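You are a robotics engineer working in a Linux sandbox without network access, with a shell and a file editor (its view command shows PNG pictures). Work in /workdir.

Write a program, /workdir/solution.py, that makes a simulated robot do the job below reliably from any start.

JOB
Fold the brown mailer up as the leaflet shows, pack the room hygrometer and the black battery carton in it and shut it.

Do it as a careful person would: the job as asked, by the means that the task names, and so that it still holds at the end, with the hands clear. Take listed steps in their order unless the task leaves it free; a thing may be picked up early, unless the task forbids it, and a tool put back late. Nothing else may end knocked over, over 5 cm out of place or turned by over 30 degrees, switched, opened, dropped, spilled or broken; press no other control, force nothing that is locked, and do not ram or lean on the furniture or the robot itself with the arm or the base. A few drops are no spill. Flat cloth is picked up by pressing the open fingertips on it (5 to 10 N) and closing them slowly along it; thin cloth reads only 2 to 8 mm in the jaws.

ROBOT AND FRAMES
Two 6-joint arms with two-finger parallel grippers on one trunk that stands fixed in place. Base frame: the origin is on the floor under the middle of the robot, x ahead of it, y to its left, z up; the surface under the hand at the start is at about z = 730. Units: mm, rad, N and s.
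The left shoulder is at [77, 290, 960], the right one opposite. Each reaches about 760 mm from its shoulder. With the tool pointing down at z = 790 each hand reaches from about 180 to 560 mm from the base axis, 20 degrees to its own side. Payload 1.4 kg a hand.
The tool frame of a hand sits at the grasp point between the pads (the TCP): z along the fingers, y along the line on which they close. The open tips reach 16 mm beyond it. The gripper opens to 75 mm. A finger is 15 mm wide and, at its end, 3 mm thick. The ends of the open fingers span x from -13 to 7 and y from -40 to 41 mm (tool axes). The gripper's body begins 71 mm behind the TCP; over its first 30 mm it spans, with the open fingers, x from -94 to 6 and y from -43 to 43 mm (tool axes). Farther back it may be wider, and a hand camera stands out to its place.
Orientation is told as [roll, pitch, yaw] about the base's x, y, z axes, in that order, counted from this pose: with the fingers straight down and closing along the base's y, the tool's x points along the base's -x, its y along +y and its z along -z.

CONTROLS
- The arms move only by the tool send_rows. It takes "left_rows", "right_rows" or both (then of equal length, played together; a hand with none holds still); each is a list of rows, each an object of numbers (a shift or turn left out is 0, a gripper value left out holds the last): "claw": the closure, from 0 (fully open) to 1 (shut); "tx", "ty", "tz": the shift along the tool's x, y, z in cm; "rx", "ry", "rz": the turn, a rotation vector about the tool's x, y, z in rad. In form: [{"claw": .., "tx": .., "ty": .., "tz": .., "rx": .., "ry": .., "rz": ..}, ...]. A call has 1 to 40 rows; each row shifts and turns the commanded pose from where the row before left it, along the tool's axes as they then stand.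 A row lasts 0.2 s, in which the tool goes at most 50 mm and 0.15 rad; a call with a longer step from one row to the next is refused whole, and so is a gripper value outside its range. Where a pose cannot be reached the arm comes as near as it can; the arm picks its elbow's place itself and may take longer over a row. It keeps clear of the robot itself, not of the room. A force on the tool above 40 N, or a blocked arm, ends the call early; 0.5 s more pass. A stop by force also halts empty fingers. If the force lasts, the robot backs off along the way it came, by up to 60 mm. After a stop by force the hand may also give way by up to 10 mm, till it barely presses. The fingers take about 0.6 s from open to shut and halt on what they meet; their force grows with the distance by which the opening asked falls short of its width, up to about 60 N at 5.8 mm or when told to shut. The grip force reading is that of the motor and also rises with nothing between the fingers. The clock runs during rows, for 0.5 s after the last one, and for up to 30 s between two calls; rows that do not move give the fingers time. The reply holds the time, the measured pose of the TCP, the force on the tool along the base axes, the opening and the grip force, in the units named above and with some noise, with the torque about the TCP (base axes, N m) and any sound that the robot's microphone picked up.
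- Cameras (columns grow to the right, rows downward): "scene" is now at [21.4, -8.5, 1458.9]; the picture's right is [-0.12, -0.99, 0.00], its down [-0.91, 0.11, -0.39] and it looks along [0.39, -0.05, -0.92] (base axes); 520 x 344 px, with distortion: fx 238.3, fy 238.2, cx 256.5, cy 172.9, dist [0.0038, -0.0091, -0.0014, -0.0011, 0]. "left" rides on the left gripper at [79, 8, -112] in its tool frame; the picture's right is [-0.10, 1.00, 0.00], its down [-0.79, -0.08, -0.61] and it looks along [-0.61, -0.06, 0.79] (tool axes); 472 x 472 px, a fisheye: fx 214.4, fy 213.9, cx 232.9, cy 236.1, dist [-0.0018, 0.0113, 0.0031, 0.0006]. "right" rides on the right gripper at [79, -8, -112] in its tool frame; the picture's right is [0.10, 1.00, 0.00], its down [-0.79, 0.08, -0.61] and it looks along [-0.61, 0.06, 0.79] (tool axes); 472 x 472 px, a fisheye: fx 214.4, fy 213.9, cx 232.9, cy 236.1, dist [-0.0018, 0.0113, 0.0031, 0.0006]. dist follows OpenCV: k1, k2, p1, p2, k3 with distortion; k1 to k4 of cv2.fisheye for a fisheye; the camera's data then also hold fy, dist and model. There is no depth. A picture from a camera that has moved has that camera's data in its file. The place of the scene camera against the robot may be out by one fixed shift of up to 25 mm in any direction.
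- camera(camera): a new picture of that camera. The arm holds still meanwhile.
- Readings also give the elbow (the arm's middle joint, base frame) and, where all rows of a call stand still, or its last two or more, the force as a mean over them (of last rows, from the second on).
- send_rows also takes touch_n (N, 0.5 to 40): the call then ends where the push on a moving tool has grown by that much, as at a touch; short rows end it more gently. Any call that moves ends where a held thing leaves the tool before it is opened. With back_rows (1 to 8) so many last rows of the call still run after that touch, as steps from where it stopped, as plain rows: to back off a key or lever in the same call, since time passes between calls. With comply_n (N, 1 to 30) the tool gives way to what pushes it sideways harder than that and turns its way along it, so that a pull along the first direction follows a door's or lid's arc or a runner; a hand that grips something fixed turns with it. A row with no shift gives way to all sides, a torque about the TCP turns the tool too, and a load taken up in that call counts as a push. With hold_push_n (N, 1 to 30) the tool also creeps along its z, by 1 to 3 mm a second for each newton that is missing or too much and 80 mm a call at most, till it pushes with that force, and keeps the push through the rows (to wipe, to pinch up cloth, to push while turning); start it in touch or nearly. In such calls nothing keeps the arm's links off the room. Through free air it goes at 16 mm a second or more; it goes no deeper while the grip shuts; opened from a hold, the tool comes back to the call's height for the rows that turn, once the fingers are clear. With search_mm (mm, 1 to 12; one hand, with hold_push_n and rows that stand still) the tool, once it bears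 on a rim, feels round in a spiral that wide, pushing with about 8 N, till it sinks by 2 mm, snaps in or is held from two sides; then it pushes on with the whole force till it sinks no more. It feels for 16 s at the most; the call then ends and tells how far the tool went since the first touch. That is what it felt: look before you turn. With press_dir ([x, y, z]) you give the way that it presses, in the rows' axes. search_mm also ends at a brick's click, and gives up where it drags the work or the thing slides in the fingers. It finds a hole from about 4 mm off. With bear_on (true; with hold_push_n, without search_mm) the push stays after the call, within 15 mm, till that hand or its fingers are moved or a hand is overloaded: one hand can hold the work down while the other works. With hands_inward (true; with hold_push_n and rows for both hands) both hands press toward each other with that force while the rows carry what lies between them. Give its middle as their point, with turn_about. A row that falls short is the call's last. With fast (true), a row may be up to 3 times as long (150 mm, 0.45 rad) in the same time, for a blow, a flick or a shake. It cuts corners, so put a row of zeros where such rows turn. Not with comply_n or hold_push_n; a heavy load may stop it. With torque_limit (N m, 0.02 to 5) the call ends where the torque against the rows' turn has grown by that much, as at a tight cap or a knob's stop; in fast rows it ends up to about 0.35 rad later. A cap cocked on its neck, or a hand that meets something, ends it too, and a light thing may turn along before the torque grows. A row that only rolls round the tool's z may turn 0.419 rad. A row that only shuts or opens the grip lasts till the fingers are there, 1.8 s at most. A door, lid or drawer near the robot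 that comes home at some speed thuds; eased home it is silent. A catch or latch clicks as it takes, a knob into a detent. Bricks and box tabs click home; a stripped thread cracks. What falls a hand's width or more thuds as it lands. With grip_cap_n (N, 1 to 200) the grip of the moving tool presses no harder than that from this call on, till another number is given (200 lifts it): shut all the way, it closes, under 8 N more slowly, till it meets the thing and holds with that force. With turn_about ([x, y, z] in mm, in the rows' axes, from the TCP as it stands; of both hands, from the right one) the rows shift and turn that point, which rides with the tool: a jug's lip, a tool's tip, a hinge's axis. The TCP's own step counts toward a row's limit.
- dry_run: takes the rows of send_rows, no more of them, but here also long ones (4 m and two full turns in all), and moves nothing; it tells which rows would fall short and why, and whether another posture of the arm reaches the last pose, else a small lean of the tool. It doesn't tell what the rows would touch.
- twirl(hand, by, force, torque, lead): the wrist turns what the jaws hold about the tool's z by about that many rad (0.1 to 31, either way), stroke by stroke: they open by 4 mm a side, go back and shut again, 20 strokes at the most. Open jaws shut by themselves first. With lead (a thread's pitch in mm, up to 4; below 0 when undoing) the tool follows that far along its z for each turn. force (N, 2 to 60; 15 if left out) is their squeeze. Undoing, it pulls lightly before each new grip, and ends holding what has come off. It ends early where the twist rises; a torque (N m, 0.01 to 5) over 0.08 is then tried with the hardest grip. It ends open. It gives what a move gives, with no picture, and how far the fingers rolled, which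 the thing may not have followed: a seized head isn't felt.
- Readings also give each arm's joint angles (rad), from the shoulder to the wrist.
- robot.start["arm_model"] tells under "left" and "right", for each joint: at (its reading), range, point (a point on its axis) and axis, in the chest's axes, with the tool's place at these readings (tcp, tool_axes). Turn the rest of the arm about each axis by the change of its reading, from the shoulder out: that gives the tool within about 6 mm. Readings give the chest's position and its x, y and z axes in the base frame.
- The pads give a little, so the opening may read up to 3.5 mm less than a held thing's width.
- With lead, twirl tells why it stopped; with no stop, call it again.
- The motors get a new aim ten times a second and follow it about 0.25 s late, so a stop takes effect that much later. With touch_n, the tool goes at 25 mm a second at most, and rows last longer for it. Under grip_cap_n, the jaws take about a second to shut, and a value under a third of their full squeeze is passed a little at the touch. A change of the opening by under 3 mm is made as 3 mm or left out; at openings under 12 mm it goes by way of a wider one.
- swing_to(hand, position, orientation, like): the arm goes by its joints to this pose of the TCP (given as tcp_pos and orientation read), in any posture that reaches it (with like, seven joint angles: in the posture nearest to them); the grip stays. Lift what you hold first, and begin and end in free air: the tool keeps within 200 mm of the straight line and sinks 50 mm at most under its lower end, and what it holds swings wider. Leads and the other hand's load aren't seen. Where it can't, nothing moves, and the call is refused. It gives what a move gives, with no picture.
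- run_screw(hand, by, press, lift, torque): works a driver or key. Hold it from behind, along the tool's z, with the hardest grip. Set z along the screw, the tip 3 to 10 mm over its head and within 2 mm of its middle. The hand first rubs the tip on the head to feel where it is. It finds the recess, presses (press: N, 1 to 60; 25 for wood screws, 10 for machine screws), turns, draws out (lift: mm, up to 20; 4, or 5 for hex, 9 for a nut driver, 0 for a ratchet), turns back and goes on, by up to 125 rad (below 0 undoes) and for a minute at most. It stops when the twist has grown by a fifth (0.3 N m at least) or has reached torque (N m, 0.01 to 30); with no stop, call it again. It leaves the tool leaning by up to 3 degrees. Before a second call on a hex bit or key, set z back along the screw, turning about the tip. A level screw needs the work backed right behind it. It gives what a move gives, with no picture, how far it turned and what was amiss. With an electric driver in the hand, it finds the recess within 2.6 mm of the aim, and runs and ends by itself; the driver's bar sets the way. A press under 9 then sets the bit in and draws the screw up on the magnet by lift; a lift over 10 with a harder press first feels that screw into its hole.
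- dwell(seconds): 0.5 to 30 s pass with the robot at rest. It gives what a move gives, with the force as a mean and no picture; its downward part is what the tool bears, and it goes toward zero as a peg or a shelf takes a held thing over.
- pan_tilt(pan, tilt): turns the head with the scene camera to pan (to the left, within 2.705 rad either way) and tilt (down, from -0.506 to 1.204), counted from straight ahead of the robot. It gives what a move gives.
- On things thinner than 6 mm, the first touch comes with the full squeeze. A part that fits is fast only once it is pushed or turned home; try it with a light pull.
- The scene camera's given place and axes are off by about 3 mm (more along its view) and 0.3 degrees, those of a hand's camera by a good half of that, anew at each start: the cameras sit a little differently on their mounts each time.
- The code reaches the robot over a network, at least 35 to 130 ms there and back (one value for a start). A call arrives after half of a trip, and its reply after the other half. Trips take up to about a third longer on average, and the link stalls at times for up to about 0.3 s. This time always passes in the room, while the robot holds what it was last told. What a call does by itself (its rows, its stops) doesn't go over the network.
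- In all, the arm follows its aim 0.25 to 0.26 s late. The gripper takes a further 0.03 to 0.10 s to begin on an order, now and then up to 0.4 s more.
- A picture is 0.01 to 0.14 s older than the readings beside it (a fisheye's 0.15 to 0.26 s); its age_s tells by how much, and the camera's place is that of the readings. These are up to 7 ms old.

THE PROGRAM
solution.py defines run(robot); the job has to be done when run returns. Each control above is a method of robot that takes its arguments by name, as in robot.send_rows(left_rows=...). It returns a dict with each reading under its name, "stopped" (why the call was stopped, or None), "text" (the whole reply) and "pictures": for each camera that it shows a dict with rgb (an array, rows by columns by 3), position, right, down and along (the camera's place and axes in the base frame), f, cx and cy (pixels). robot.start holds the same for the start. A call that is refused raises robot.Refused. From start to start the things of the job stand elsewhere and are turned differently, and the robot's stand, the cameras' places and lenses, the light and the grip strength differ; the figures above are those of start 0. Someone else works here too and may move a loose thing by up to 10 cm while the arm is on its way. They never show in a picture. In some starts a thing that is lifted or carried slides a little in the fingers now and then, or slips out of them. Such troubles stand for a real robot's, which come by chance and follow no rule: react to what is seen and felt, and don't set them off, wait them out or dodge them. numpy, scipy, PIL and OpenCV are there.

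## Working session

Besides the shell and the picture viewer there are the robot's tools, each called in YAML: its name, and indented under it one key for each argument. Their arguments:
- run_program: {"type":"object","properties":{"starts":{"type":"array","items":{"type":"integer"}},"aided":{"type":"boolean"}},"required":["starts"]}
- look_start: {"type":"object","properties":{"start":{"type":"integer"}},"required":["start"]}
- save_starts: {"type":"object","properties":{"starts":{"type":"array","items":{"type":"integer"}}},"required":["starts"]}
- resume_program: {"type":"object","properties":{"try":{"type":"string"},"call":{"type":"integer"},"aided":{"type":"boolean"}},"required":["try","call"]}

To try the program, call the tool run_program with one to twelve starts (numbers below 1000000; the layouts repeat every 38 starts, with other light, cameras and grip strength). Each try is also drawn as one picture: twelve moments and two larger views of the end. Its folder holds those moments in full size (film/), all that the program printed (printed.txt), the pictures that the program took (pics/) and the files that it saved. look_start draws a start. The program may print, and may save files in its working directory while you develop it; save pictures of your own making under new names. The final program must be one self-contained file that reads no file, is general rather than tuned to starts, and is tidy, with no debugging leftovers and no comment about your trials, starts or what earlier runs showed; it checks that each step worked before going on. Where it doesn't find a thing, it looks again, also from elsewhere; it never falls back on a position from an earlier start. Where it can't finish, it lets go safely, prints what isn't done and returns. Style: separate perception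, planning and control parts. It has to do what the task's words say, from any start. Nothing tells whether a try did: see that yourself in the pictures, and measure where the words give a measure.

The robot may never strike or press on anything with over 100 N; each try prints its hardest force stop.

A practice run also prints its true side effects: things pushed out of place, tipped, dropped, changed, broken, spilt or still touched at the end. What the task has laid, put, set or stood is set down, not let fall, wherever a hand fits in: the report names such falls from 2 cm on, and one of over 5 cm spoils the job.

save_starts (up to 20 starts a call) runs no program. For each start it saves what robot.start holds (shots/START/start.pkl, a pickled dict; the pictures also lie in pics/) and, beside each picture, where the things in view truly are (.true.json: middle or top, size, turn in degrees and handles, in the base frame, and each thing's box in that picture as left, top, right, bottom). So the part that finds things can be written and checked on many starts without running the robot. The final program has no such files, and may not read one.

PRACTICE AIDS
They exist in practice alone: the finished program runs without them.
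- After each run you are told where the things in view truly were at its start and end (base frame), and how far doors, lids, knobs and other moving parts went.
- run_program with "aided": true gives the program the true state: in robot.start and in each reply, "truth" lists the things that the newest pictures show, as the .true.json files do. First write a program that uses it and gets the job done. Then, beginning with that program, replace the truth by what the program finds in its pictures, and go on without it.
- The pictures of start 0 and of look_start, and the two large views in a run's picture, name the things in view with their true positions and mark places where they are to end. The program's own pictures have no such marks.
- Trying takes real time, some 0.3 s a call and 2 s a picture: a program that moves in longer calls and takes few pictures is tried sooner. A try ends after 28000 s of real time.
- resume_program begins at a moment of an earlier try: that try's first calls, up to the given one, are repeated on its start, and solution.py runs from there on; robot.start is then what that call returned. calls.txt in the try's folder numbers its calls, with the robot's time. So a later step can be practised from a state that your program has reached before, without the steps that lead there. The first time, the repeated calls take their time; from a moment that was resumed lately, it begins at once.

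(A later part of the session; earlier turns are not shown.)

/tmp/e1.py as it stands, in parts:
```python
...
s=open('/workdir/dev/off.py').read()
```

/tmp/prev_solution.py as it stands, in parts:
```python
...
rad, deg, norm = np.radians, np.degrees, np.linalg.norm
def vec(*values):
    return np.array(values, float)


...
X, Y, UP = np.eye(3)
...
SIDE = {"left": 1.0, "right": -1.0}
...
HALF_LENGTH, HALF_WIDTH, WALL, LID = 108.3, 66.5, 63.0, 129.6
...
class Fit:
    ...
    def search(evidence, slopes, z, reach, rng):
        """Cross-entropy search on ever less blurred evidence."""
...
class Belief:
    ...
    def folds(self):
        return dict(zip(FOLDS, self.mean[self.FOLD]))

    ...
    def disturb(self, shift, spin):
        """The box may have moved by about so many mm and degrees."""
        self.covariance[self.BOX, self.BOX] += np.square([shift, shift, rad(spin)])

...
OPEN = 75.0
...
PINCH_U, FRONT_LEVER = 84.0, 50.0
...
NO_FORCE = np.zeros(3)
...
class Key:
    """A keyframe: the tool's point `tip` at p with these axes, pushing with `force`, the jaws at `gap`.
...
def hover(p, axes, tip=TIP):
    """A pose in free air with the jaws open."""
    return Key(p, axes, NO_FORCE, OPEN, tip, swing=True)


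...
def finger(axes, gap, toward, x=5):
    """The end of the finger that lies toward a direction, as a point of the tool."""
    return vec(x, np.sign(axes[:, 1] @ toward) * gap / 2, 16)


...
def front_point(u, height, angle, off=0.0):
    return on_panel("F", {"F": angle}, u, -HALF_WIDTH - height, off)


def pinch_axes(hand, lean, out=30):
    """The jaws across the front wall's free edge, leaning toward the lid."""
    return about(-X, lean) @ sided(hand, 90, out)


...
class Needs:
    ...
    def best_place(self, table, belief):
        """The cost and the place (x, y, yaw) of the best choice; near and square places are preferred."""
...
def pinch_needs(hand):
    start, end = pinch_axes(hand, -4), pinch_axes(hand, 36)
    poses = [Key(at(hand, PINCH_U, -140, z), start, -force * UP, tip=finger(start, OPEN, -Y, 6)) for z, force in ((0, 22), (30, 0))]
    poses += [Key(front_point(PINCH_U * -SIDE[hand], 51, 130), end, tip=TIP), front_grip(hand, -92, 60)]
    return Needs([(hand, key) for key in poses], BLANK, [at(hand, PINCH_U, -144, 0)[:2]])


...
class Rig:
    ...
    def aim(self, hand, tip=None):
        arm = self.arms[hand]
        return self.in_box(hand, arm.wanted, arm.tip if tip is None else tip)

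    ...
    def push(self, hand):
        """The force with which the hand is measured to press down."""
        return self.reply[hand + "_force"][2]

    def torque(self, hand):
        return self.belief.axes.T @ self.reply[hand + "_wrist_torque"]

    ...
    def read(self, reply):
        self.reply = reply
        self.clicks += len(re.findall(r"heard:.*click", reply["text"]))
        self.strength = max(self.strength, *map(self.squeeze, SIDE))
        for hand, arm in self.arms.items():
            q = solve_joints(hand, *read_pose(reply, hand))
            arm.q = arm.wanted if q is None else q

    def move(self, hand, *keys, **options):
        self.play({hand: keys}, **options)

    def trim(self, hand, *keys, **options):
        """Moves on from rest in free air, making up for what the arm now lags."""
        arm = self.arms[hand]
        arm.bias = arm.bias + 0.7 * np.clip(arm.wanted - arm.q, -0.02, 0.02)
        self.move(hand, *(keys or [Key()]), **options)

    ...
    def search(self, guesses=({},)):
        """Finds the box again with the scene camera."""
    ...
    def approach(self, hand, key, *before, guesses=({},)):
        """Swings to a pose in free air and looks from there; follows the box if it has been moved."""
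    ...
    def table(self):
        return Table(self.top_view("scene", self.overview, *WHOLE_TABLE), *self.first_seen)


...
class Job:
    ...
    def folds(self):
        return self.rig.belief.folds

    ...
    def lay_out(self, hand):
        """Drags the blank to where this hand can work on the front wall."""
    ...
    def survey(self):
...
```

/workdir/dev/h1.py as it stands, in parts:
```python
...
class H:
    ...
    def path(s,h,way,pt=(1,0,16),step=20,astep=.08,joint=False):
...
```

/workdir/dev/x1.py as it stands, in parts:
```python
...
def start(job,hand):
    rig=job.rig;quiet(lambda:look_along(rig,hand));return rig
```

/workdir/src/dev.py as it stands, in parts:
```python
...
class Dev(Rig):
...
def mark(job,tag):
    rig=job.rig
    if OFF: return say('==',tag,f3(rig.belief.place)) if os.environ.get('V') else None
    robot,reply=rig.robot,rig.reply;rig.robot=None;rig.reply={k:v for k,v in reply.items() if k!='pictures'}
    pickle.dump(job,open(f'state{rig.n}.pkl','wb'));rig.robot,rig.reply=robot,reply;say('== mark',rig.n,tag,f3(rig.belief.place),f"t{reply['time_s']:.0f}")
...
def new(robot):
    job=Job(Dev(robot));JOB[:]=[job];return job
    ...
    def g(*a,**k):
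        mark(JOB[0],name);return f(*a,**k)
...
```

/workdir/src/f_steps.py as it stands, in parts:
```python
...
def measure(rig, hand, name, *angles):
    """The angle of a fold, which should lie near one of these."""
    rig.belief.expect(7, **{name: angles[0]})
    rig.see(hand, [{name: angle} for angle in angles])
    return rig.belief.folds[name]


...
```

```bash
cd /workdir && cat > dev/strokestat.py <<'EOF'
import sys,glob,re
rows=[]
for d in sorted(glob.glob('/workdir/runs/*_start*/log.txt')):
    run=int(d.split('/')[-2][:3])
    if run<int(sys.argv[1]): continue
    L=open(d).read().split('== mark');F0=0
    for blk in L[1:]:
        if 'pinch_front' not in blk.split('\n')[0]: continue
        ls=[l for l in blk.split('\n') if re.match(r'\d+ pinch_front:',l)]
        m=re.search(r'LOOK (\w).* s[-\d,]+ .*F~[-\d]+\(([-\d]+)\)',blk)
        if not m or len(ls)<11: continue
        def P(l):
            k=re.search(r' e([-\d]+),([-\d]+),([-\d]+).* F([-\d]+),([-\d]+),([-\d]+) g(\d+)(?:/(\d+))?',l)
            f=re.search(r' F=([-\d]+)',l)
            return [int(x or 0) for x in k.groups()]+[f[1] if f else '.']
        try: pr=P(ls[2]);st=[P(l) for l in ls[-8:-3]]
        except Exception: continue
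        if F0<2: rows.append((int(m[2]),f"{run} {d.split('start')[1].split('/')[0]:>4} {m[1]} ev{pr[1]:3d} n{len(ls)-12} | "+' | '.join(f"g{s[6]:2d}/{s[7]:2d} p{s[5]:2d} {s[8]:>3}" for s in st[:4])+f" -> {m[2]}"))
        F0=int(m[2])
for r in sorted(rows,key=lambda r:r[0]): print(r[1])
EOF
python3 dev/strokestat.py 121
```

```text
125 1041 l ev -4 n4 | g66/ 7 p20   . | g66/ 5 p25   4 | g65/11 p21  12 | g50/ 0 p16   0 -> 0
125 1041 l ev -5 n4 | g56/ 7 p24   . | g39/ 0 p24   . | g20/ 0 p21   . | g 0/42 p15   . -> 0
130 4042 l ev -3 n5 | g75/ 0 p 0   . | g60/ 6 p28   4 | g59/17 p26  11 | g34/ 0 p20   0 -> 0
130 4057 l ev -4 n4 | g67/ 7 p20   . | g66/ 6 p23   4 | g63/11 p22  11 | g50/ 0 p17   0 -> 0
130 4057 l ev -2 n5 | g70/ 7 p20   . | g70/ 6 p22   4 | g67/10 p22  12 | g50/ 0 p16   0 -> 0
130 4057 l ev -3 n5 | g70/ 7 p20   . | g70/ 6 p24   4 | g66/10 p22  12 | g53/ 0 p16   0 -> 0
130 4064 r ev  4 n7 | g73/ 5 p28   . | g69/11 p22   3 | g61/10 p19  12 | g44/ 0 p20   0 -> 0
130 4064 r ev  2 n8 | g72/ 4 p26   . | g54/ 0 p24   . | g30/ 0 p21   . | g 0/39 p20   . -> 0
130 4065 l ev -6 n4 | g73/ 6 p29   . | g67/11 p24   . | g67/14 p25  10 | g46/ 0 p16   0 -> 0
137 5020 l ev -9 n4 | g72/ 5 p24   . | g60/ 0 p23   . | g41/ 0 p20   . | g 0/ 0 p13   . -> 0
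137 5028 l ev -5 n4 | g65/ 9 p23   . | g65/ 7 p26   4 | g64/10 p23  12 | g18/ 0 p13   0 -> 0
138 4054 r ev -4 n4 | g70/ 5 p26   . | g64/14 p25   2 | g64/12 p24  11 | g44/ 0 p18   0 -> 0
138 4054 r ev -4 n4 | g66/ 5 p25   . | g61/18 p27   5 | g59/11 p26  12 | g39/ 0 p17   0 -> 0
138 4057 l ev -3 n5 | g68/10 p20   . | g68/ 9 p21   4 | g60/12 p20  12 | g40/ 0 p16   0 -> 0
138 4057 l ev -4 n5 | g68/ 6 p19   . | g68/ 6 p23   4 | g61/13 p20  12 | g43/ 0 p16   0 -> 0
138 4057 l ev -3 n5 | g60/ 5 p21   . | g28/ 0 p18   . | g 9/ 0 p18   . | g 0/43 p15   . -> 0
138 4057 l ev -3 n4 | g67/ 6 p19   . | g67/ 5 p25   4 | g61/13 p22  12 | g48/ 0 p16   0 -> 0
138 4057 l ev -2 n4 | g73/ 5 p22   . | g68/13 p25   4 | g64/10 p21  12 | g44/ 0 p13   0 -> 0
138 4057 l ev -3 n5 | g68/10 p20   . | g68/ 9 p22   4 | g64/10 p21  12 | g47/ 0 p14   0 -> 0
138 4064 r ev  3 n7 | g73/ 5 p28   . | g70/10 p22   3 | g59/ 0 p18   0 | g36/ 0 p21   . -> 0
138 5020 l ev-15 n2 | g58/ 7 p15   . | g36/ 0 p16   . | g15/ 0 p16   . | g 1/ 0 p12   . -> 0
138 5020 l ev-14 n1 | g58/ 6 p17   . | g45/ 0 p18   . | g27/ 0 p16   . | g 0/20 p12   . -> 0
138 5020 l ev-13 n4 | g62/ 7 p17   . | g62/ 7 p22   4 | g61/13 p20  11 | g42/ 0 p12   0 -> 0
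138 5020 l ev-14 n3 | g61/10 p19   . | g61/ 8 p23   4 | g59/15 p20  11 | g39/ 0 p12   0 -> 0
138 5020 l ev-15 n3 | g64/ 5 p19   . | g50/ 0 p20   . | g26/ 0 p16   . | g 0/ 0 p12   . -> 0
138 5020 l ev-14 n4 | g63/ 5 p16   . | g63/ 5 p19   4 | g54/ 0 p17   0 | g32/ 0 p13   . -> 0
138 5020 l ev-15 n3 | g52/ 6 p20   . | g36/ 0 p19   . | g16/ 0 p17   . | g 0/31 p12   . -> 0
138 5052 r ev  3 n7 | g73/ 4 p24   . | g56/ 0 p22   . | g34/ 0 p21   . | g10/ 0 p23   . -> 0
125 1041 l ev -4 n3 | g69/ 5 p20   . | g65/13 p25   4 | g65/11 p23  12 | g48/ 0 p15   1 -> 1
125 3007 l ev -3 n0 | g66/ 8 p15   . | g66/ 9 p25   . | g66/12 p24   9 | g43/ 0 p14   1 -> 1
137 5028 l ev -5 n3 | g65/ 8 p23   . | g65/ 8 p25   3 | g64/11 p23  11 | g38/ 0 p16   1 -> 1
138 5028 l ev -5 n4 | g64/10 p23   . | g64/ 9 p26   4 | g63/11 p22  12 | g33/ 0 p15   1 -> 1
130 4036 l ev -8 n3 | g73/ 6 p27   . | g66/ 6 p24   . | g65/15 p25  10 | g48/ 0 p17   2 -> 2
130 4057 l ev -3 n4 | g68/10 p20   . | g68/ 9 p22   4 | g63/10 p23  12 | g51/ 0 p16   1 -> 2
137 5028 l ev -6 n3 | g69/ 5 p23   . | g62/11 p22   4 | g62/11 p23  12 | g43/ 0 p15   2 -> 3
130 4042 l ev -4 n4 | g72/ 6 p27   . | g69/ 7 p27   2 | g68/13 p26  11 | g52/ 0 p20   4 -> 4
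130 4054 r ev -3 n4 | g73/ 4 p24   . | g67/10 p24   2 | g66/12 p23  11 | g48/ 0 p18   4 -> 4
130 4064 r ev  3 n9 | g72/ 4 p26   . | g70/10 p23   5 | g68/11 p21  13 | g48/ 0 p24   4 -> 4
137 5020 l ev -8 n4 | g72/ 5 p25   . | g67/13 p24   2 | g64/12 p25  11 | g54/ 0 p17   2 -> 4
138 4054 r ev -2 n5 | g68/ 7 p27   . | g68/ 6 p26   3 | g67/14 p26  12 | g49/ 0 p19   4 -> 4
138 4064 r ev  3 n9 | g73/ 4 p25   . | g69/12 p23   5 | g65/12 p23  13 | g45/ 0 p22   3 -> 4
138 5028 l ev -5 n3 | g67/ 6 p24   . | g62/14 p25   5 | g62/10 p23  13 | g55/ 0 p17   4 -> 4
130 4029 l ev -5 n4 | g68/ 7 p20   . | g68/ 7 p24   4 | g65/12 p22  12 | g58/ 0 p17   5 -> 5
130 4039 l ev -5 n5 | g68/ 4 p26   . | g67/ 6 p26   4 | g66/14 p26  12 | g49/ 0 p16   5 -> 5
130 4048 r ev -7 n4 | g73/ 4 p22   . | g66/ 9 p24   2 | g65/14 p24  10 | g52/ 0 p17   5 -> 5
130 4051 l ev -6 n4 | g72/ 5 p25   . | g66/ 8 p24   2 | g65/14 p25  11 | g56/ 0 p19   4 -> 5
125 1041 l ev -6 n4 | g68/11 p23   . | g67/10 p24   5 | g66/11 p23  13 | g52/ 0 p15   5 -> 6
125 3007 l ev -5 n5 | g68/ 6 p23   . | g68/ 6 p25   5 | g67/12 p25  13 | g45/ 0 p18   6 -> 6
130 4033 l ev -6 n0 | g72/ 5 p22   . | g68/ 9 p28   . | g67/16 p26  10 | g53/ 0 p16   6 -> 6
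130 4045 l ev -3 n6 | g73/ 6 p28   . | g68/17 p26   3 | g68/15 p27  11 | g50/ 0 p19   6 -> 6
137 5052 r ev  4 n7 | g73/ 4 p24   . | g70/ 7 p23   4 | g67/11 p22  12 | g57/ 0 p21   5 -> 6
138 5052 r ev  4 n8 | g70/ 8 p21   . | g70/ 8 p22   4 | g68/12 p22  12 | g44/ 0 p21   6 -> 6
130 4065 l ev -2 n6 | g70/10 p26   2 | g70/13 p26  12 | g65/10 p25  28 | g51/ 0 p 1   8 -> 8
138 4057 l ev -2 n5 | g65/13 p20   . | g58/17 p25   6 | g58/16 p24  13 | g58/16 p18  27 -> 20
```

```bash
cd /workdir && grep -n "def trim" -A16 src/e_control.py; grep -n "def push" -A4 src/e_control.py; grep -n "def move" -A6 src/e_control.py; grep -n "def play" -A42 src/e_control.py; grep -n "^class Key" -A14 src/*.py
```

```text
198:    def trim(self, hand, *keys, **options):
199-        """Moves on from rest in free air, making up for what the arm now lags."""
200-        arm = self.arms[hand]
201-        arm.bias = arm.bias + 0.7 * np.clip(arm.wanted - arm.q, -0.02, 0.02)
202-        self.move(hand, *(keys or [Key()]), **options)
203-
204-    def follow(self, hand, key, **options):
205-        """Like trim, under load: it also makes up for what the load bends the arm."""
206-        arm = self.arms[hand]
207-        arm.bias = np.clip(arm.bias + 0.8 * (arm.wanted - arm.q), -0.16, 0.16)
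208-        self.move(hand, key, **options)
209-
210-    def park(self, *hands):
211-        """Swings hands out to the sides, where they hide nothing and are in nobody's way."""
212-        box, keys = self.belief.axes, {}
213-        for hand in hands:
214-            p, axes = self.aim(hand, TIP)
89:    def push(self, hand):
90-        """The force with which the hand is measured to press down."""
91-        return self.reply[hand + "_force"][2]
92-
93-    def torque(self, hand):
195:    def move(self, hand, *keys, **options):
196-        self.play({hand: keys}, **options)
197-
198-    def trim(self, hand, *keys, **options):
199-        """Moves on from rest in free air, making up for what the arm now lags."""
200-        arm = self.arms[hand]
201-        arm.bias = arm.bias + 0.7 * np.clip(arm.wanted - arm.q, -0.02, 0.02)
145:    def play(self, keys, rest=1, carrying=False, **options):
146-        """Plays keyframes for one or both hands, then rests for some rows. Card that slides in the
147-        jaws ends a call early, and so does a jolt. Unless something is being carried, the rest is then
148-        played on; after a stop by force only once, and only if the hands are still on their way."""
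149-        plans = {hand: self.plan(hand, keys[hand]) for hand in keys}
150-        swinging = [hand for hand in keys if any(key.swing for key in keys[hand])]
151-        for hand in swinging:
152-            self.arms[hand].bias, self.belief.residue[hand] = np.zeros(6), np.zeros(6)
153-        k, length, least, jolts = 0, max(map(len, plans.values())) + rest, 1, int(not swinging)
154-        while k < length:
155-            rows, played = {hand: [] for hand in plans}, []
156-            while k < length and len(played) < 32:
157-                states = {hand: plan[min(k, len(plan) - 1)] for hand, plan in plans.items()}
158-                goals = {hand: self.arms[hand].lead(*states[hand][:3]) for hand in plans}
159-                count = int(np.ceil(max(least, *(self.arms[hand].rows_needed(*goals[hand]) for hand in plans))))
160-                for hand in plans:
161-                    rows[hand] += self.arms[hand].rows_to(*goals[hand], states[hand][3], count)
162-                k, least = k + 1, 1
163-                played += [k] * count
164-            stop = self.send(rows, options)
165-            if not stop:
166-                continue
167-            for hand, arm in self.arms.items():
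168-                if hand in keys or self.reply["stopped"]:
169-                    arm.command = read_pose(self.reply, hand)
170-            row = re.search(r"row (\d+)", stop)
171-            k = min(played[min(int(row[1]), len(played)) - 1] if row else k, length - 1)
172-            astray = max(norm(chain(hand, plan[min(k, len(plan) - 1)][0])[0] - self.arms[hand].command[0])
173-                         for hand, plan in plans.items())
174-            slid = "left the tool" in stop
175-            if carrying or not (slid or row and jolts and astray < 20):
176-                for hand in keys:
177-                    self.arms[hand].restart(*read_pose(self.reply, hand))
178-                raise Trouble(stop)
179-            least, jolts, options = 4, jolts - (not slid), {}
180-            plans = {hand: plans.get(hand) or self.plan(hand, [Key()]) for hand in SIDE}
181-
182-    def send(self, rows, options):
183-        """Returns why the rows were cut short, if they were."""
184-        self.read(self.robot.send_rows(**{hand + "_rows": rows[hand] for hand in rows}, **options))
185-        return self.reply["stopped"] or ("a pose was out of reach" if "out of reach" in self.reply["text"] else None)
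186-
187-    def read(self, reply):
src/d_plan.py:19:class Key:
src/d_plan.py-20-    """A keyframe: the tool's point `tip` at p with these axes, pushing with `force`, the jaws at `gap`.
src/d_plan.py-21-    What is left out stays. The way there is straight, or by the joints with swing."""
src/d_plan.py-22-
src/d_plan.py-23-    def __init__(self, p=None, axes=None, force=None, gap=None, tip=None, rows=None, pace=20, swing=False):
src/d_plan.py-24-        self.p, self.axes, self.force, self.gap, self.tip = p, axes, force, gap, tip
src/d_plan.py-25-        self.rows, self.pace, self.swing = rows, pace, swing
src/d_plan.py-26-
src/d_plan.py-27-
src/d_plan.py-28-def hover(p, axes, tip=TIP):
src/d_plan.py-29-    """A pose in free air with the jaws open."""
src/d_plan.py-30-    return Key(p, axes, NO_FORCE, OPEN, tip, swing=True)
src/d_plan.py-31-
src/d_plan.py-32-
src/d_plan.py-33-def at(hand, u, v, z):
```

```bash
cd /workdir && cat > dev/lever2.py <<'EOF'
import sys; sys.path.insert(0,'/workdir/src')
from dev import *
from f_steps import measure
def stroke(rig, hand, push, steps):
    def outside_edge():
        u, v, z = front_point(-PINCH_U * SIDE[hand], WALL, rig.belief.folds["F"])
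        return vec(u, max(v - 15, pin - OPEN), z)
    def inner(gap):
        return finger(axes, gap, Y, 6)
    lean, axes, pin = -4, pinch_axes(hand, -4), 6 - HALF_WIDTH
    rig.approach(hand, hover(outside_edge() + 30 * UP, axes, finger(axes, OPEN, -Y, 6)))
    first, spot = rig.belief.folds["F"], outside_edge() * vec(1, 1, 0)
    gap = pin - spot[1]
    rig.trim(hand, Key(spot + 12 * UP, gap=gap, tip=finger(axes, gap, -Y, 6)), rest=2)
    rig.trim(hand, Key(spot, rows=2), Key(force=-22 * UP), rest=2)
    down = -UP * 26 / np.clip(rig.push(hand), 26, 34)
    rig.move(hand, Key(force=22 * down))
    while lean < 3 and rig.torque(hand)[0] < -0.1:
        lean += 0.6
        rig.move(hand, Key(axes=pinch_axes(hand, lean)))
    rig.move(hand, Key(gap=0, rows=1), rest=3, grip_cap_n=7)
    pivot = rig.aim(hand, inner(gap))[0]
    for k, (more, force, rows, options) in enumerate(steps):
        if k == 1:
            down = down * np.clip(push / rig.push(hand), 1, 1.35)
        try:
            rig.move(hand, Key(pivot, pinch_axes(hand, lean + more), force * down, tip=inner(rig.gap(hand)), rows=rows), rest=0, **options)
        except Trouble:
            if norm(down) < 0.7:
                raise
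            down = 0.85 * down
    rig.move(hand, Key(pivot, tip=inner(rig.gap(hand)), rows=2))
    shut = rig.gap(hand) < 12
    rig.move(hand, Key(pivot, force=-12 * UP, gap=OPEN, tip=inner(OPEN), rows=4), Key(pivot + 20 * UP, force=NO_FORCE), rest=0)
    rig.move(hand, Key(pivot + 70 * UP, pinch_axes(hand, 5)), grip_cap_n=200)
    rig.belief.disturb(12, 2)
    return measure(rig, hand, "F", *((68, 50, 30) if shut and first > 15 else (first + 10, first + 22, first)), 0)
def make(push, steps):
    @guard
    def run(robot):
        job=new(robot);job.survey();rig=job.rig
        costs = {hand: pinch_needs(hand).best_place(rig.table(), rig.belief)[0] for hand in SIDE}
        hand = job.first_hand = min(costs, key=costs.get)
        for _ in range(6):
            job.lay_out(hand);mark(job,'  pinch_front')
            if stroke(rig,hand,push,steps)>55: break
    return run
EOF
cat > solution.py <<'EOF'
import sys; sys.path.insert(0,'/workdir/dev')
from lever2 import *
run=make(28,((3,22,3,{}),(3,22,3,{"grip_cap_n":17}),(42,20,3,{})))
EOF
cat > dev/strokes2.py <<'EOF'
import sys,glob,re
for d in sorted(glob.glob(f'/workdir/runs/{int(sys.argv[1]):03d}_start*')):
    for blk in open(d+'/log.txt').read().split('== mark')[1:]:
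        ls=[l for l in blk.split('\n') if re.match(r'\d+ (\S+:\d+)? [lr] ',l) and 'lay_out' not in l and 'drag' not in l]
        m=re.search(r'LOOK (\w).* s[-\d,]+ .*F~([-\d]+)\(([-\d]+)\)',blk)
        if not m: continue
        ls=[l for l in ls if int(l.split()[0])<int(blk[:m.start()].split('\n')[-1].split()[0])]
        def P(l):
            k=re.search(r' e([-\d]+),([-\d]+),([-\d]+).* F([-\d]+),([-\d]+),([-\d]+) g(\d+)(?:/(\d+))?',l);f=re.search(r' F=([-\d]+)',l)
            return f"g{k[7]:>2}/{k[8] or 0:>2} p{k[6]:>2} {f[1] if f else '.':>3}"+('!' if 'stop' in l else '')
        print(d.split('start')[1],m[1],' | '.join(P(l) for l in ls[-3-int(sys.argv[2])-1:-3]),'->',m[3],'' if abs(int(m[2])-int(m[3]))<5 else f'seen {m[2]}')
    for l in open(d+'/log.txt'):
        if l.startswith('EXC'): print(l[:200])
EOF
```

```text
(no output)
```

run_program:
  starts: [5020,5028,4057,4054,4064]
  aided: true

```text
start 5020: the program ran to its end; ended at 144 s after 84 calls; force stops 0; side effects: none; picture: runs/139_start5020/film.png
truly, at the start (base frame, mm): brown mailer middle [387.0, 26.0, 731.0], turned -123.0 degrees; room hygrometer middle [334.0, 314.0, 740.0], turned 144.0 degrees; brown mailer inside top [390.0, 24.0, 733.0], turned -123.0 degrees; black battery carton middle [332.0, -293.0, 738.0], turned -59.0 degrees; brown mailer right outer wall middle [311.0, -92.0, 731.0], turned to 0.0 degrees (shut 90.0, open 0.0); brown mailer right wall top middle [292.0, -121.0, 731.0], turned to 0.0 degrees (shut 90.0, open 0.0); brown mailer front wall middle [305.0, 79.0, 731.0], turned to 0.0 degrees (shut 90.0, open 0.0); brown mailer right inner wall middle [273.0, -150.0, 731.0], turned to 0.0 degrees (shut 90.0, open 0.0);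 brown mailer right back ear middle [395.0, -140.0, 731.0], turned to 0.0 degrees (shut 90.0, open 0.0); brown mailer right front ear middle [232.0, -35.0, 731.0], turned to -0.0 degrees (shut 90.0, open 0.0); brown mailer left front ear middle [379.0, 192.0, 731.0], turned to -0.0 degrees (shut 90.0, open 0.0); brown mailer left outer wall middle [463.0, 144.0, 731.0], turned to 0.0 degrees (shut 90.0, open 0.0); brown mailer back wall middle [469.0, -27.0, 731.0], turned to -0.0 degrees (shut 90.0, open 0.0); brown mailer left wall top middle [482.0, 173.0, 731.0], turned to 0.0 degrees (shut 90.0, open 0.0); brown mailer right lid wing middle [486.0, -182.0, 731.0], turned to 0.0 degrees (shut 90.0, open 0.0); brown mailer left inner wall middle [500.0, 202.0, 731.0], turned to 0.0 degrees (shut 90.0, open 0.0)
truly, at the end (base frame, mm): brown mailer middle [390.0, 18.0, 732.0], turned -92.0 degrees; room hygrometer middle [334.0, 314.0, 740.0], turned 144.0 degrees; brown mailer inside top [394.0, 18.0, 733.0], turned -92.0 degrees; black battery carton middle [332.0, -293.0, 738.0], turned -59.0 degrees; brown mailer left front ear middle [315.0, 156.0, 759.0], turned to 0.2 degrees (shut 90.0, open 0.0); brown mailer front wall middle [310.0, 21.0, 760.0], turned to 64.7 degrees (shut 90.0, open 0.0); brown mailer left outer wall middle [395.0, 158.0, 732.0], turned to 0.0 degrees (shut 90.0, open 0.0); brown mailer left wall top middle [396.0, 193.0, 732.0], turned to 0.1 degrees (shut 90.0, open 0.0); brown mailer left inner wall middle [397.0, 227.0, 732.0], turned to 0.0 degrees (shut 90.0, open 0.0); brown mailer left back ear middle [491.0, 150.0, 732.0], turned to 0.0 degrees (shut 90.0, open 0.0); brown mailer back wall middle [488.0, 15.0, 732.0],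 turned to -0.0 degrees (shut 90.0, open 0.0); brown mailer right front ear middle [306.0, -114.0, 759.0], turned to 0.0 degrees (shut 90.0, open 0.0); brown mailer right outer wall middle [385.0, -122.0, 732.0], turned to 0.0 degrees (shut 90.0, open 0.0); brown mailer right wall top middle [384.0, -156.0, 732.0], turned to 0.0 degrees (shut 90.0, open 0.0); blue plug middle [424.0, -450.0, 736.0], turned 0.0 degrees; brown mailer left lid wing middle [590.0, 132.0, 732.0], turned to 0.0 degrees (shut 90.0, open 0.0)
truly, parts that move: brown mailer right outer wall turns from 90 (shut) to 0 (open) degrees: 0 at the start, 0 to 0 on the way, 0 at the end; brown mailer right wall top turns from 90 (shut) to 0 (open) degrees: 0 at the start, 0 to 0 on the way, 0 at the end; brown mailer front wall turns from 90 (shut) to 0 (open) degrees: 0 at the start, 0 to 127.8 on the way, 64.7 at the end; brown mailer right inner wall turns from 90 (shut) to 0 (open) degrees: 0 at the start, 0 to 0 on the way, 0 at the end; brown mailer right back ear turns from 90 (shut) to 0 (open) degrees: 0 at the start, 0 to 0 on the way, 0 at the end; brown mailer right front ear turns from 90 (shut) to 0 (open) degrees: -0 at the start, -0 to -0 on the way, 0 at the end; brown mailer left front ear turns from 90 (shut) to 0 (open) degrees: -0 at the start, -0 to 0.2 on the way, 0.2 at the end; brown mailer left outer wall turns from 90 (shut) to 0 (open) degrees: 0 at the start, 0 to 0 on the way, 0 at the end

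start 5028: the program ran to its end; ended at 182 s after 91 calls; force stops 0; side effects: none; picture: runs/139_start5028/film.png
truly, at the start (base frame, mm): brown mailer middle [281.0, -85.0, 731.0], turned -64.0 degrees; room hygrometer middle [260.0, 321.0, 740.0], turned 28.0 degrees; brown mailer inside top [284.0, -84.0, 733.0], turned -64.0 degrees; black battery carton middle [302.0, -367.0, 738.0], turned 179.0 degrees; shield roof middle [395.0, 448.0, 738.0], turned -90.0 degrees; spacer middle [384.0, 550.0, 743.0], turned -90.0 degrees; spacer middle [428.0, 550.0, 743.0], turned -90.0 degrees; thumb nut middle [468.0, 480.0, 737.0], turned -90.0 degrees; thumb nut middle [468.0, 420.0, 737.0], turned -90.0 degrees; brown mailer right outer wall middle [343.0, -211.0, 731.0], turned to 0.0 degrees (shut 90.0, open 0.0); brown mailer right wall top middle [359.0, -242.0, 731.0], turned to 0.0 degrees (shut 90.0, open 0.0); right peg strip middle [450.0, 550.0, 736.0], turned -90.0 degrees; spacer middle [472.0, 550.0, 743.0], turned -90.0 degrees; brown mailer right inner wall middle [374.0, -273.0, 731.0], turned to 0.0 degrees (shut 90.0, open 0.0); brown mailer right back ear middle [427.0, -163.0, 731.0], turned to 0.0 degrees (shut 90.0, open 0.0); brown mailer right front ear middle [254.0, -249.0, 731.0], turned to -0.0 degrees (shut 90.0, open 0.0)
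truly, at the end (base frame, mm): brown mailer middle [356.0, 78.0, 732.0], turned -106.0 degrees; room hygrometer middle [260.0, 321.0, 740.0], turned 28.0 degrees; brown mailer inside top [360.0, 77.0, 733.0], turned -106.0 degrees; black battery carton middle [302.0, -367.0, 738.0], turned 179.0 degrees; brown mailer left front ear middle [318.0, 229.0, 760.0], turned to 0.2 degrees (shut 90.0, open 0.0); brown mailer front wall middle [281.0, 99.0, 761.0], turned to 68.3 degrees (shut 90.0, open 0.0); brown mailer left outer wall middle [394.0, 213.0, 732.0], turned to 0.1 degrees (shut 90.0, open 0.0); brown mailer left wall top middle [404.0, 246.0, 732.0], turned to -0.0 degrees (shut 90.0, open 0.0); brown mailer left inner wall middle [413.0, 279.0, 732.0], turned to 0.3 degrees (shut 90.0, open 0.0); brown mailer left back ear middle [486.0, 181.0, 732.0], turned to 0.1 degrees (shut 90.0, open 0.0); brown mailer back wall middle [451.0, 51.0, 732.0], turned to -0.0 degrees (shut 90.0, open 0.0); brown mailer right front ear middle [245.0, -31.0, 760.0], turned to 0.0 degrees (shut 90.0, open 0.0); brown mailer right outer wall middle [318.0, -57.0, 732.0], turned to 0.0 degrees (shut 90.0, open 0.0); blue plug middle [374.0, -500.0, 736.0], turned 0.0 degrees; shield roof middle [395.0, 448.0, 738.0], turned -90.0 degrees; red plug middle [413.0, -528.0, 736.0], turned 0.0 degrees
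truly, parts that move: brown mailer right outer wall turns from 90 (shut) to 0 (open) degrees: 0 at the start, 0 to 0.1 on the way, 0 at the end; brown mailer right wall top turns from 90 (shut) to 0 (open) degrees: 0 at the start, 0 to 0.2 on the way, 0.1 at the end; brown mailer right inner wall turns from 90 (shut) to 0 (open) degrees: 0 at the start, 0 to 0 on the way, 0 at the end; brown mailer right back ear turns from 90 (shut) to 0 (open) degrees: 0 at the start, 0 to 0 on the way, 0 at the end; brown mailer right front ear turns from 90 (shut) to 0 (open) degrees: -0 at the start, -0 to -0 on the way, 0 at the end; brown mailer left back ear turns from 90 (shut) to 0 (open) degrees: 0 at the start, 0 to 0.1 on the way, 0.1 at the end; brown mailer left inner wall turns from 90 (shut) to 0 (open) degrees: 0 at the start, 0 to 0.3 on the way, 0.3 at the end; brown mailer left wall top turns from 90 (shut) to 0 (open) degrees: 0 at the start, 0 to 0 on the way, -0 at the end

start 4057: the program ran to its end; ended at 212 s after 116 calls; force stops 0; side effects: none; picture: runs/139_start4057/film.png
truly, at the start (base frame, mm): brown mailer middle [273.0, 132.0, 731.0], turned -64.0 degrees; room hygrometer middle [280.0, 402.0, 740.0], turned -145.0 degrees; brown mailer inside top [276.0, 134.0, 733.0], turned -64.0 degrees; black battery carton middle [270.0, -261.0, 738.0], turned -8.0 degrees; blue plug middle [374.0, -400.0, 736.0], turned 0.0 degrees; red plug middle [413.0, -428.0, 736.0], turned 0.0 degrees; yellow plug middle [452.0, -400.0, 736.0], turned 0.0 degrees; green plug middle [491.0, -430.0, 735.0], turned 0.0 degrees; brown mailer left back ear middle [299.0, 296.0, 731.0], turned to 0.0 degrees (shut 90.0, open 0.0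); brown mailer left outer wall middle [210.0, 257.0, 731.0], turned to 0.0 degrees (shut 90.0, open 0.0); brown mailer left wall top middle [195.0, 289.0, 731.0], turned to 0.0 degrees (shut 90.0, open 0.0); brown mailer back wall middle [361.0, 176.0, 731.0], turned to -0.0 degrees (shut 90.0, open 0.0); brown mailer left lid wing middle [394.0, 327.0, 731.0], turned to 0.0 degrees (shut 90.0, open 0.0); brown mailer left inner wall middle [179.0, 319.0, 731.0], turned to 0.0 degrees (shut 90.0, open 0.0); brown mailer lid middle [447.0, 219.0, 731.0], turned to 0.0 degrees (shut 90.0, open 0.0); brown mailer left front ear middle [126.0, 210.0, 731.0], turned to -0.0 degrees (shut 90.0, open 0.0)
truly, at the end (base frame, mm): brown mailer middle [329.0, 74.0, 732.0], turned -120.0 degrees; room hygrometer middle [280.0, 402.0, 740.0], turned -145.0 degrees; brown mailer inside top [332.0, 72.0, 733.0], turned -120.0 degrees; black battery carton middle [270.0, -261.0, 738.0], turned -8.0 degrees; brown mailer left front ear middle [326.0, 232.0, 758.0], turned to 0.6 degrees (shut 90.0, open 0.0); brown mailer front wall middle [258.0, 115.0, 759.0], turned to 60.7 degrees (shut 90.0, open 0.0); brown mailer left outer wall middle [399.0, 195.0, 732.0], turned to -0.0 degrees (shut 90.0, open 0.0); brown mailer left wall top middle [417.0, 225.0, 732.0], turned to 0.0 degrees (shut 90.0, open 0.0); brown mailer left inner wall middle [434.0, 255.0, 732.0], turned to 0.0 degrees (shut 90.0, open 0.0); brown mailer left back ear middle [480.0, 142.0, 732.0], turned to 1.0 degrees (shut 90.0, open 0.0); brown mailer right front ear middle [191.0, -1.0, 758.0], turned to 0.3 degrees (shut 90.0, open 0.0); brown mailer back wall middle [413.0, 25.0, 732.0], turned to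 -0.0 degrees (shut 90.0, open 0.0); brown mailer right outer wall middle [258.0, -47.0, 732.0], turned to -0.0 degrees (shut 90.0, open 0.0); blue plug middle [374.0, -400.0, 736.0], turned 0.0 degrees; red plug middle [413.0, -428.0, 736.0], turned 0.0 degrees; brown mailer right wall top middle [241.0, -77.0, 732.0], turned to 0.1 degrees (shut 90.0, open 0.0)
truly, parts that move: brown mailer left back ear turns from 90 (shut) to 0 (open) degrees: 0 at the start, 0 to 1.2 on the way, 1 at the end; brown mailer left outer wall turns from 90 (shut) to 0 (open) degrees: 0 at the start, 0 to 0.8 on the way, -0 at the end; brown mailer left wall top turns from 90 (shut) to 0 (open) degrees: 0 at the start, 0 to 0.1 on the way, 0 at the end; brown mailer back wall turns from 90 (shut) to 0 (open) degrees: -0 at the start, -0 to 2.4 on the way, -0 at the end; brown mailer left lid wing turns from 90 (shut) to 0 (open) degrees: 0 at the start, 0 to 0.5 on the way, 0.5 at the end; brown mailer left inner wall turns from 90 (shut) to 0 (open) degrees: 0 at the start, 0 to 0.1 on the way, 0 at the end; brown mailer lid turns from 90 (shut) to 0 (open) degrees: 0 at the start, 0 to 0 on the way, 0 at the end; brown mailer left front ear turns from 90 (shut) to 0 (open) degrees: -0 at the start, -0 to 0.6 on the way, 0.6 at the end

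start 4054: the program ran to its end; ended at 141 s after 84 calls; force stops 0; side effects: none; picture: runs/139_start4054/film.png
truly, at the start (base frame, mm): brown mailer middle [314.0, 4.0, 731.0], turned -67.0 degrees; room hygrometer middle [316.0, 338.0, 740.0], turned -164.0 degrees; brown mailer inside top [317.0, 6.0, 733.0], turned -67.0 degrees; black battery carton middle [366.0, -301.0, 738.0], turned 16.0 degrees; brown mailer right outer wall middle [369.0, -124.0, 731.0], turned to 0.0 degrees (shut 90.0, open 0.0); brown mailer right wall top middle [383.0, -156.0, 731.0], turned to 0.0 degrees (shut 90.0, open 0.0); brown mailer left back ear middle [349.0, 166.0, 731.0], turned to 0.0 degrees (shut 90.0, open 0.0); brown mailer right inner wall middle [396.0, -188.0, 731.0], turned to 0.0 degrees (shut 90.0, open 0.0); brown mailer right front ear middle [278.0, -158.0, 731.0], turned to -0.0 degrees (shut 90.0, open 0.0); brown mailer left lid wing middle [446.0, 192.0, 731.0], turned to 0.0 degrees (shut 90.0, open 0.0); brown mailer left outer wall middle [258.0, 133.0, 731.0], turned to 0.0 degrees (shut 90.0, open 0.0); brown mailer right back ear middle [456.0, -81.0, 731.0], turned to 0.0 degrees (shut 90.0, open 0.0); brown mailer left wall top middle [244.0, 165.0, 731.0], turned to 0.0 degrees (shut 90.0, open 0.0); brown mailer left inner wall middle [231.0, 196.0, 731.0], turned to 0.0 degrees (shut 90.0, open 0.0); brown mailer back wall middle [404.0, 43.0, 731.0], turned to -0.0 degrees (shut 90.0, open 0.0); brown mailer front wall middle [224.0, -35.0, 731.0], turned to 0.0 degrees (shut 90.0, open 0.0)
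truly, at the end (base frame, mm): brown mailer middle [384.0, 16.0, 732.0], turned -85.0 degrees; room hygrometer middle [316.0, 338.0, 740.0], turned -164.0 degrees; brown mailer inside top [388.0, 17.0, 733.0], turned -85.0 degrees; black battery carton middle [366.0, -301.0, 738.0], turned 16.0 degrees; brown mailer right front ear middle [316.0, -125.0, 759.0], turned to 0.1 degrees (shut 90.0, open 0.0); brown mailer front wall middle [304.0, 10.0, 760.0], turned to 64.6 degrees (shut 90.0, open 0.0); brown mailer right outer wall middle [396.0, -123.0, 732.0], turned to 0.0 degrees (shut 90.0, open 0.0); brown mailer right wall top middle [398.0, -158.0, 732.0], turned to 0.1 degrees (shut 90.0, open 0.0); brown mailer right inner wall middle [401.0, -192.0, 732.0], turned to -0.0 degrees (shut 90.0, open 0.0); brown mailer right back ear middle [491.0, -110.0, 732.0], turned to 0.0 degrees (shut 90.0, open 0.0); brown mailer back wall middle [481.0, 25.0, 732.0], turned to 0.0 degrees (shut 90.0, open 0.0); brown mailer left front ear middle [293.0, 144.0, 759.0], turned to 0.0 degrees (shut 90.0, open 0.0); brown mailer left outer wall middle [372.0, 156.0, 732.0], turned to 0.0 degrees (shut 90.0, open 0.0); brown mailer left wall top middle [369.0, 191.0, 732.0], turned to -0.0 degrees (shut 90.0, open 0.0); brown mailer right lid wing middle [589.0, -87.0, 732.0], turned to 0.0 degrees (shut 90.0, open 0.0); brown mailer left back ear middle [469.0, 159.0, 732.0], turned to 0.2 degrees (shut 90.0, open 0.0)
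truly, parts that move: brown mailer right outer wall turns from 90 (shut) to 0 (open) degrees: 0 at the start, 0 to 0 on the way, 0 at the end; brown mailer right wall top turns from 90 (shut) to 0 (open) degrees: 0 at the start, 0 to 0.1 on the way, 0.1 at the end; brown mailer left back ear turns from 90 (shut) to 0 (open) degrees: 0 at the start, 0 to 0.2 on the way, 0.2 at the end; brown mailer right inner wall turns from 90 (shut) to 0 (open) degrees: 0 at the start, 0 to 0 on the way, -0 at the end; brown mailer right front ear turns from 90 (shut) to 0 (open) degrees: -0 at the start, -0 to 0.1 on the way, 0.1 at the end; brown mailer left lid wing turns from 90 (shut) to 0 (open) degrees: 0 at the start, 0 to 0 on the way, 0 at the end; brown mailer left outer wall turns from 90 (shut) to 0 (open) degrees: 0 at the start, 0 to 0 on the way, 0 at the end; brown mailer right back ear turns from 90 (shut) to 0 (open) degrees: 0 at the start, 0 to 0 on the way, 0 at the end

start 4064: the program ran to its end; ended at 140 s after 88 calls; force stops 0; side effects: none; picture: runs/139_start4064/film.png
truly, at the start (base frame, mm): brown mailer middle [454.0, 24.0, 731.0], turned -136.0 degrees; room hygrometer middle [491.0, 297.0, 740.0], turned -106.0 degrees; brown mailer inside top [457.0, 21.0, 733.0], turned -136.0 degrees; black battery carton middle [458.0, -345.0, 738.0], turned 143.0 degrees; brown mailer front wall middle [386.0, 95.0, 731.0], turned to 0.0 degrees (shut 90.0, open 0.0); brown mailer right inner wall middle [304.0, -121.0, 731.0], turned to 0.0 degrees (shut 90.0, open 0.0); brown mailer right wall top middle [328.0, -97.0, 731.0], turned to 0.0 degrees (shut 90.0, open 0.0); brown mailer right back ear middle [424.0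, -139.0, 731.0], turned to 0.0 degrees (shut 90.0, open 0.0); brown mailer right outer wall middle [353.0, -73.0, 731.0], turned to 0.0 degrees (shut 90.0, open 0.0); brown mailer left front ear middle [484.0, 187.0, 731.0], turned to -0.0 degrees (shut 90.0, open 0.0); brown mailer right lid wing middle [503.0, -201.0, 731.0], turned to 0.0 degrees (shut 90.0, open 0.0); brown mailer right front ear middle [290.0, 0.0, 731.0], turned to -0.0 degrees (shut 90.0, open 0.0); brown mailer left outer wall middle [555.0, 122.0, 731.0], turned to 0.0 degrees (shut 90.0, open 0.0); brown mailer left wall top middle [580.0, 146.0, 731.0], turned to 0.0 degrees (shut 90.0, open 0.0); brown mailer back wall middle [522.0, -46.0, 731.0], turned to -0.0 degrees (shut 90.0, open 0.0); brown mailer left inner wall middle [604.0, 170.0, 731.0], turned to 0.0 degrees (shut 90.0, open 0.0)
truly, at the end (base frame, mm): brown mailer middle [452.0, 30.0, 732.0], turned -136.0 degrees; room hygrometer middle [491.0, 297.0, 740.0], turned -106.0 degrees; brown mailer inside top [454.0, 27.0, 733.0], turned -136.0 degrees; black battery carton middle [458.0, -345.0, 738.0], turned 143.0 degrees; brown mailer right front ear middle [301.0, -8.0, 760.0], turned to -0.7 degrees (shut 90.0, open 0.0); brown mailer front wall middle [398.0, 86.0, 761.0], turned to 70.5 degrees (shut 90.0, open 0.0); brown mailer right outer wall middle [351.0, -67.0, 732.0], turned to 0.1 degrees (shut 90.0, open 0.0); brown mailer right wall top middle [326.0, -91.0, 732.0], turned to -0.0 degrees (shut 90.0, open 0.0); brown mailer right inner wall middle [301.0, -115.0, 732.0], turned to -0.0 degrees (shut 90.0, open 0.0); brown mailer right back ear middle [422.0, -133.0, 732.0], turned to 0.1 degrees (shut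 90.0, open 0.0); brown mailer back wall middle [520.0, -40.0, 732.0], turned to -0.0 degrees (shut 90.0, open 0.0); brown mailer left front ear middle [496.0, 179.0, 760.0], turned to -0.7 degrees (shut 90.0, open 0.0); brown mailer left outer wall middle [553.0, 127.0, 732.0], turned to 0.0 degrees (shut 90.0, open 0.0); brown mailer left wall top middle [578.0, 151.0, 732.0], turned to 0.0 degrees (shut 90.0, open 0.0); brown mailer right lid wing middle [501.0, -195.0, 732.0], turned to 0.0 degrees (shut 90.0, open 0.0); brown mailer left back ear middle [616.0, 54.0, 732.0], turned to 0.0 degrees (shut 90.0, open 0.0)
truly, parts that move: brown mailer front wall turns from 90 (shut) to 0 (open) degrees: 0 at the start, 0 to 134.5 on the way, 70.5 at the end; brown mailer right inner wall turns from 90 (shut) to 0 (open) degrees: 0 at the start, 0 to 0 on the way, -0 at the end; brown mailer right wall top turns from 90 (shut) to 0 (open) degrees: 0 at the start, 0 to 0 on the way, -0 at the end; brown mailer right back ear turns from 90 (shut) to 0 (open) degrees: 0 at the start, 0 to 0.1 on the way, 0.1 at the end; brown mailer right outer wall turns from 90 (shut) to 0 (open) degrees: 0 at the start, 0 to 0.1 on the way, 0.1 at the end; brown mailer left front ear turns from 90 (shut) to 0 (open) degrees: -0 at the start, -0.7 to -0 on the way, -0.7 at the end; brown mailer right lid wing turns from 90 (shut) to 0 (open) degrees: 0 at the start, 0 to 0 on the way, 0 at the end; brown mailer right front ear turns from 90 (shut) to 0 (open) degrees: -0 at the start, -0.7 to 0.1 on the way, -0.7 at the end
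```

```bash
cd /workdir && cp sol_135.py solution.py; python3 dev/strokes2.py 139 3
```

```text
4054 r g70/ 4 p24   . | g64/15 p26   3 | g64/14 p25   . | g28/ 0 p15   5 -> 5 
4054 r g70/ 6 p25   . | g64/14 p27   9 | g64/13 p28   . | g59/15 p20  49 -> 22 
4054 r g70/ 5 p25   . | g61/ 8 p24  26 | g60/12 p27   . | g54/ 7 p22  67 -> 34 
4054 r g73/ 5 p26   . | g61/ 0 p25   . | g45/ 0 p25  52 | g22/ 0 p18 111 -> 65 
4057 l g65/ 9 p17   . | g65/ 8 p19   4 | g63/16 p30   . | g53/ 0 p20   8 -> 8 
4057 l g64/ 6 p15   . | g64/ 5 p21  13 | g61/13 p27   . | g58/15 p22  52 -> 24 
4057 l g47/ 5 p16  38 | g38/ 5 p19  54 | g15/ 4 p26  77 | g 5/14 p 6 111! -> 58 seen 48
4057 l g 9/10 p17  85 | g 9/10 p20  93 | g 2/19 p31   . | g10/14 p 6 112! -> 61 
4064 r g73/ 5 p28   . | g70/11 p22   3 | g70/15 p33   . | g36/ 0 p24   0 -> 0 
4064 r g70/ 7 p23   . | g70/ 6 p23   4 | g69/15 p31   . | g52/ 0 p23  14 -> 14 
4064 r g65/ 6 p21   . | g65/ 5 p23  18 | g64/14 p32   . | g58/13 p27  60 -> 30 
4064 r g66/ 6 p22   . | g55/ 3 p21  41 | g41/ 3 p35  56 | g 9/ 0 p25 126 -> 70 
5020 l g72/ 4 p24   . | g66/ 7 p24   2 | g66/13 p28   . | g53/ 0 p19   7 -> 7 
5020 l g70/ 5 p24   . | g64/13 p24  10 | g64/14 p28   . | g59/15 p20  48 -> 22 
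5020 l g72/ 4 p25   . | g63/11 p23   . | g59/13 p27  24 | g55/14 p22  65 -> 33 
5020 l g70/ 4 p24   . | g60/ 4 p23   . | g45/ 3 p26  51 | g24/ 0 p20 110 -> 65 
5028 l g72/ 5 p23   . | g64/11 p23   2 | g64/11 p28   . | g48/ 0 p18   0 -> 0 
5028 l g67/ 5 p24   . | g63/14 p24   4 | g61/13 p26   . | g59/14 p19  44 -> 20 
5028 l g72/ 5 p22   . | g64/10 p23   . | g63/11 p27  22 | g56/13 p21  62 -> 32 
5028 l g69/ 5 p22   . | g58/ 0 p22  34 | g32/ 4 p21  63 | g 2/59 p18 127 -> 68 
```

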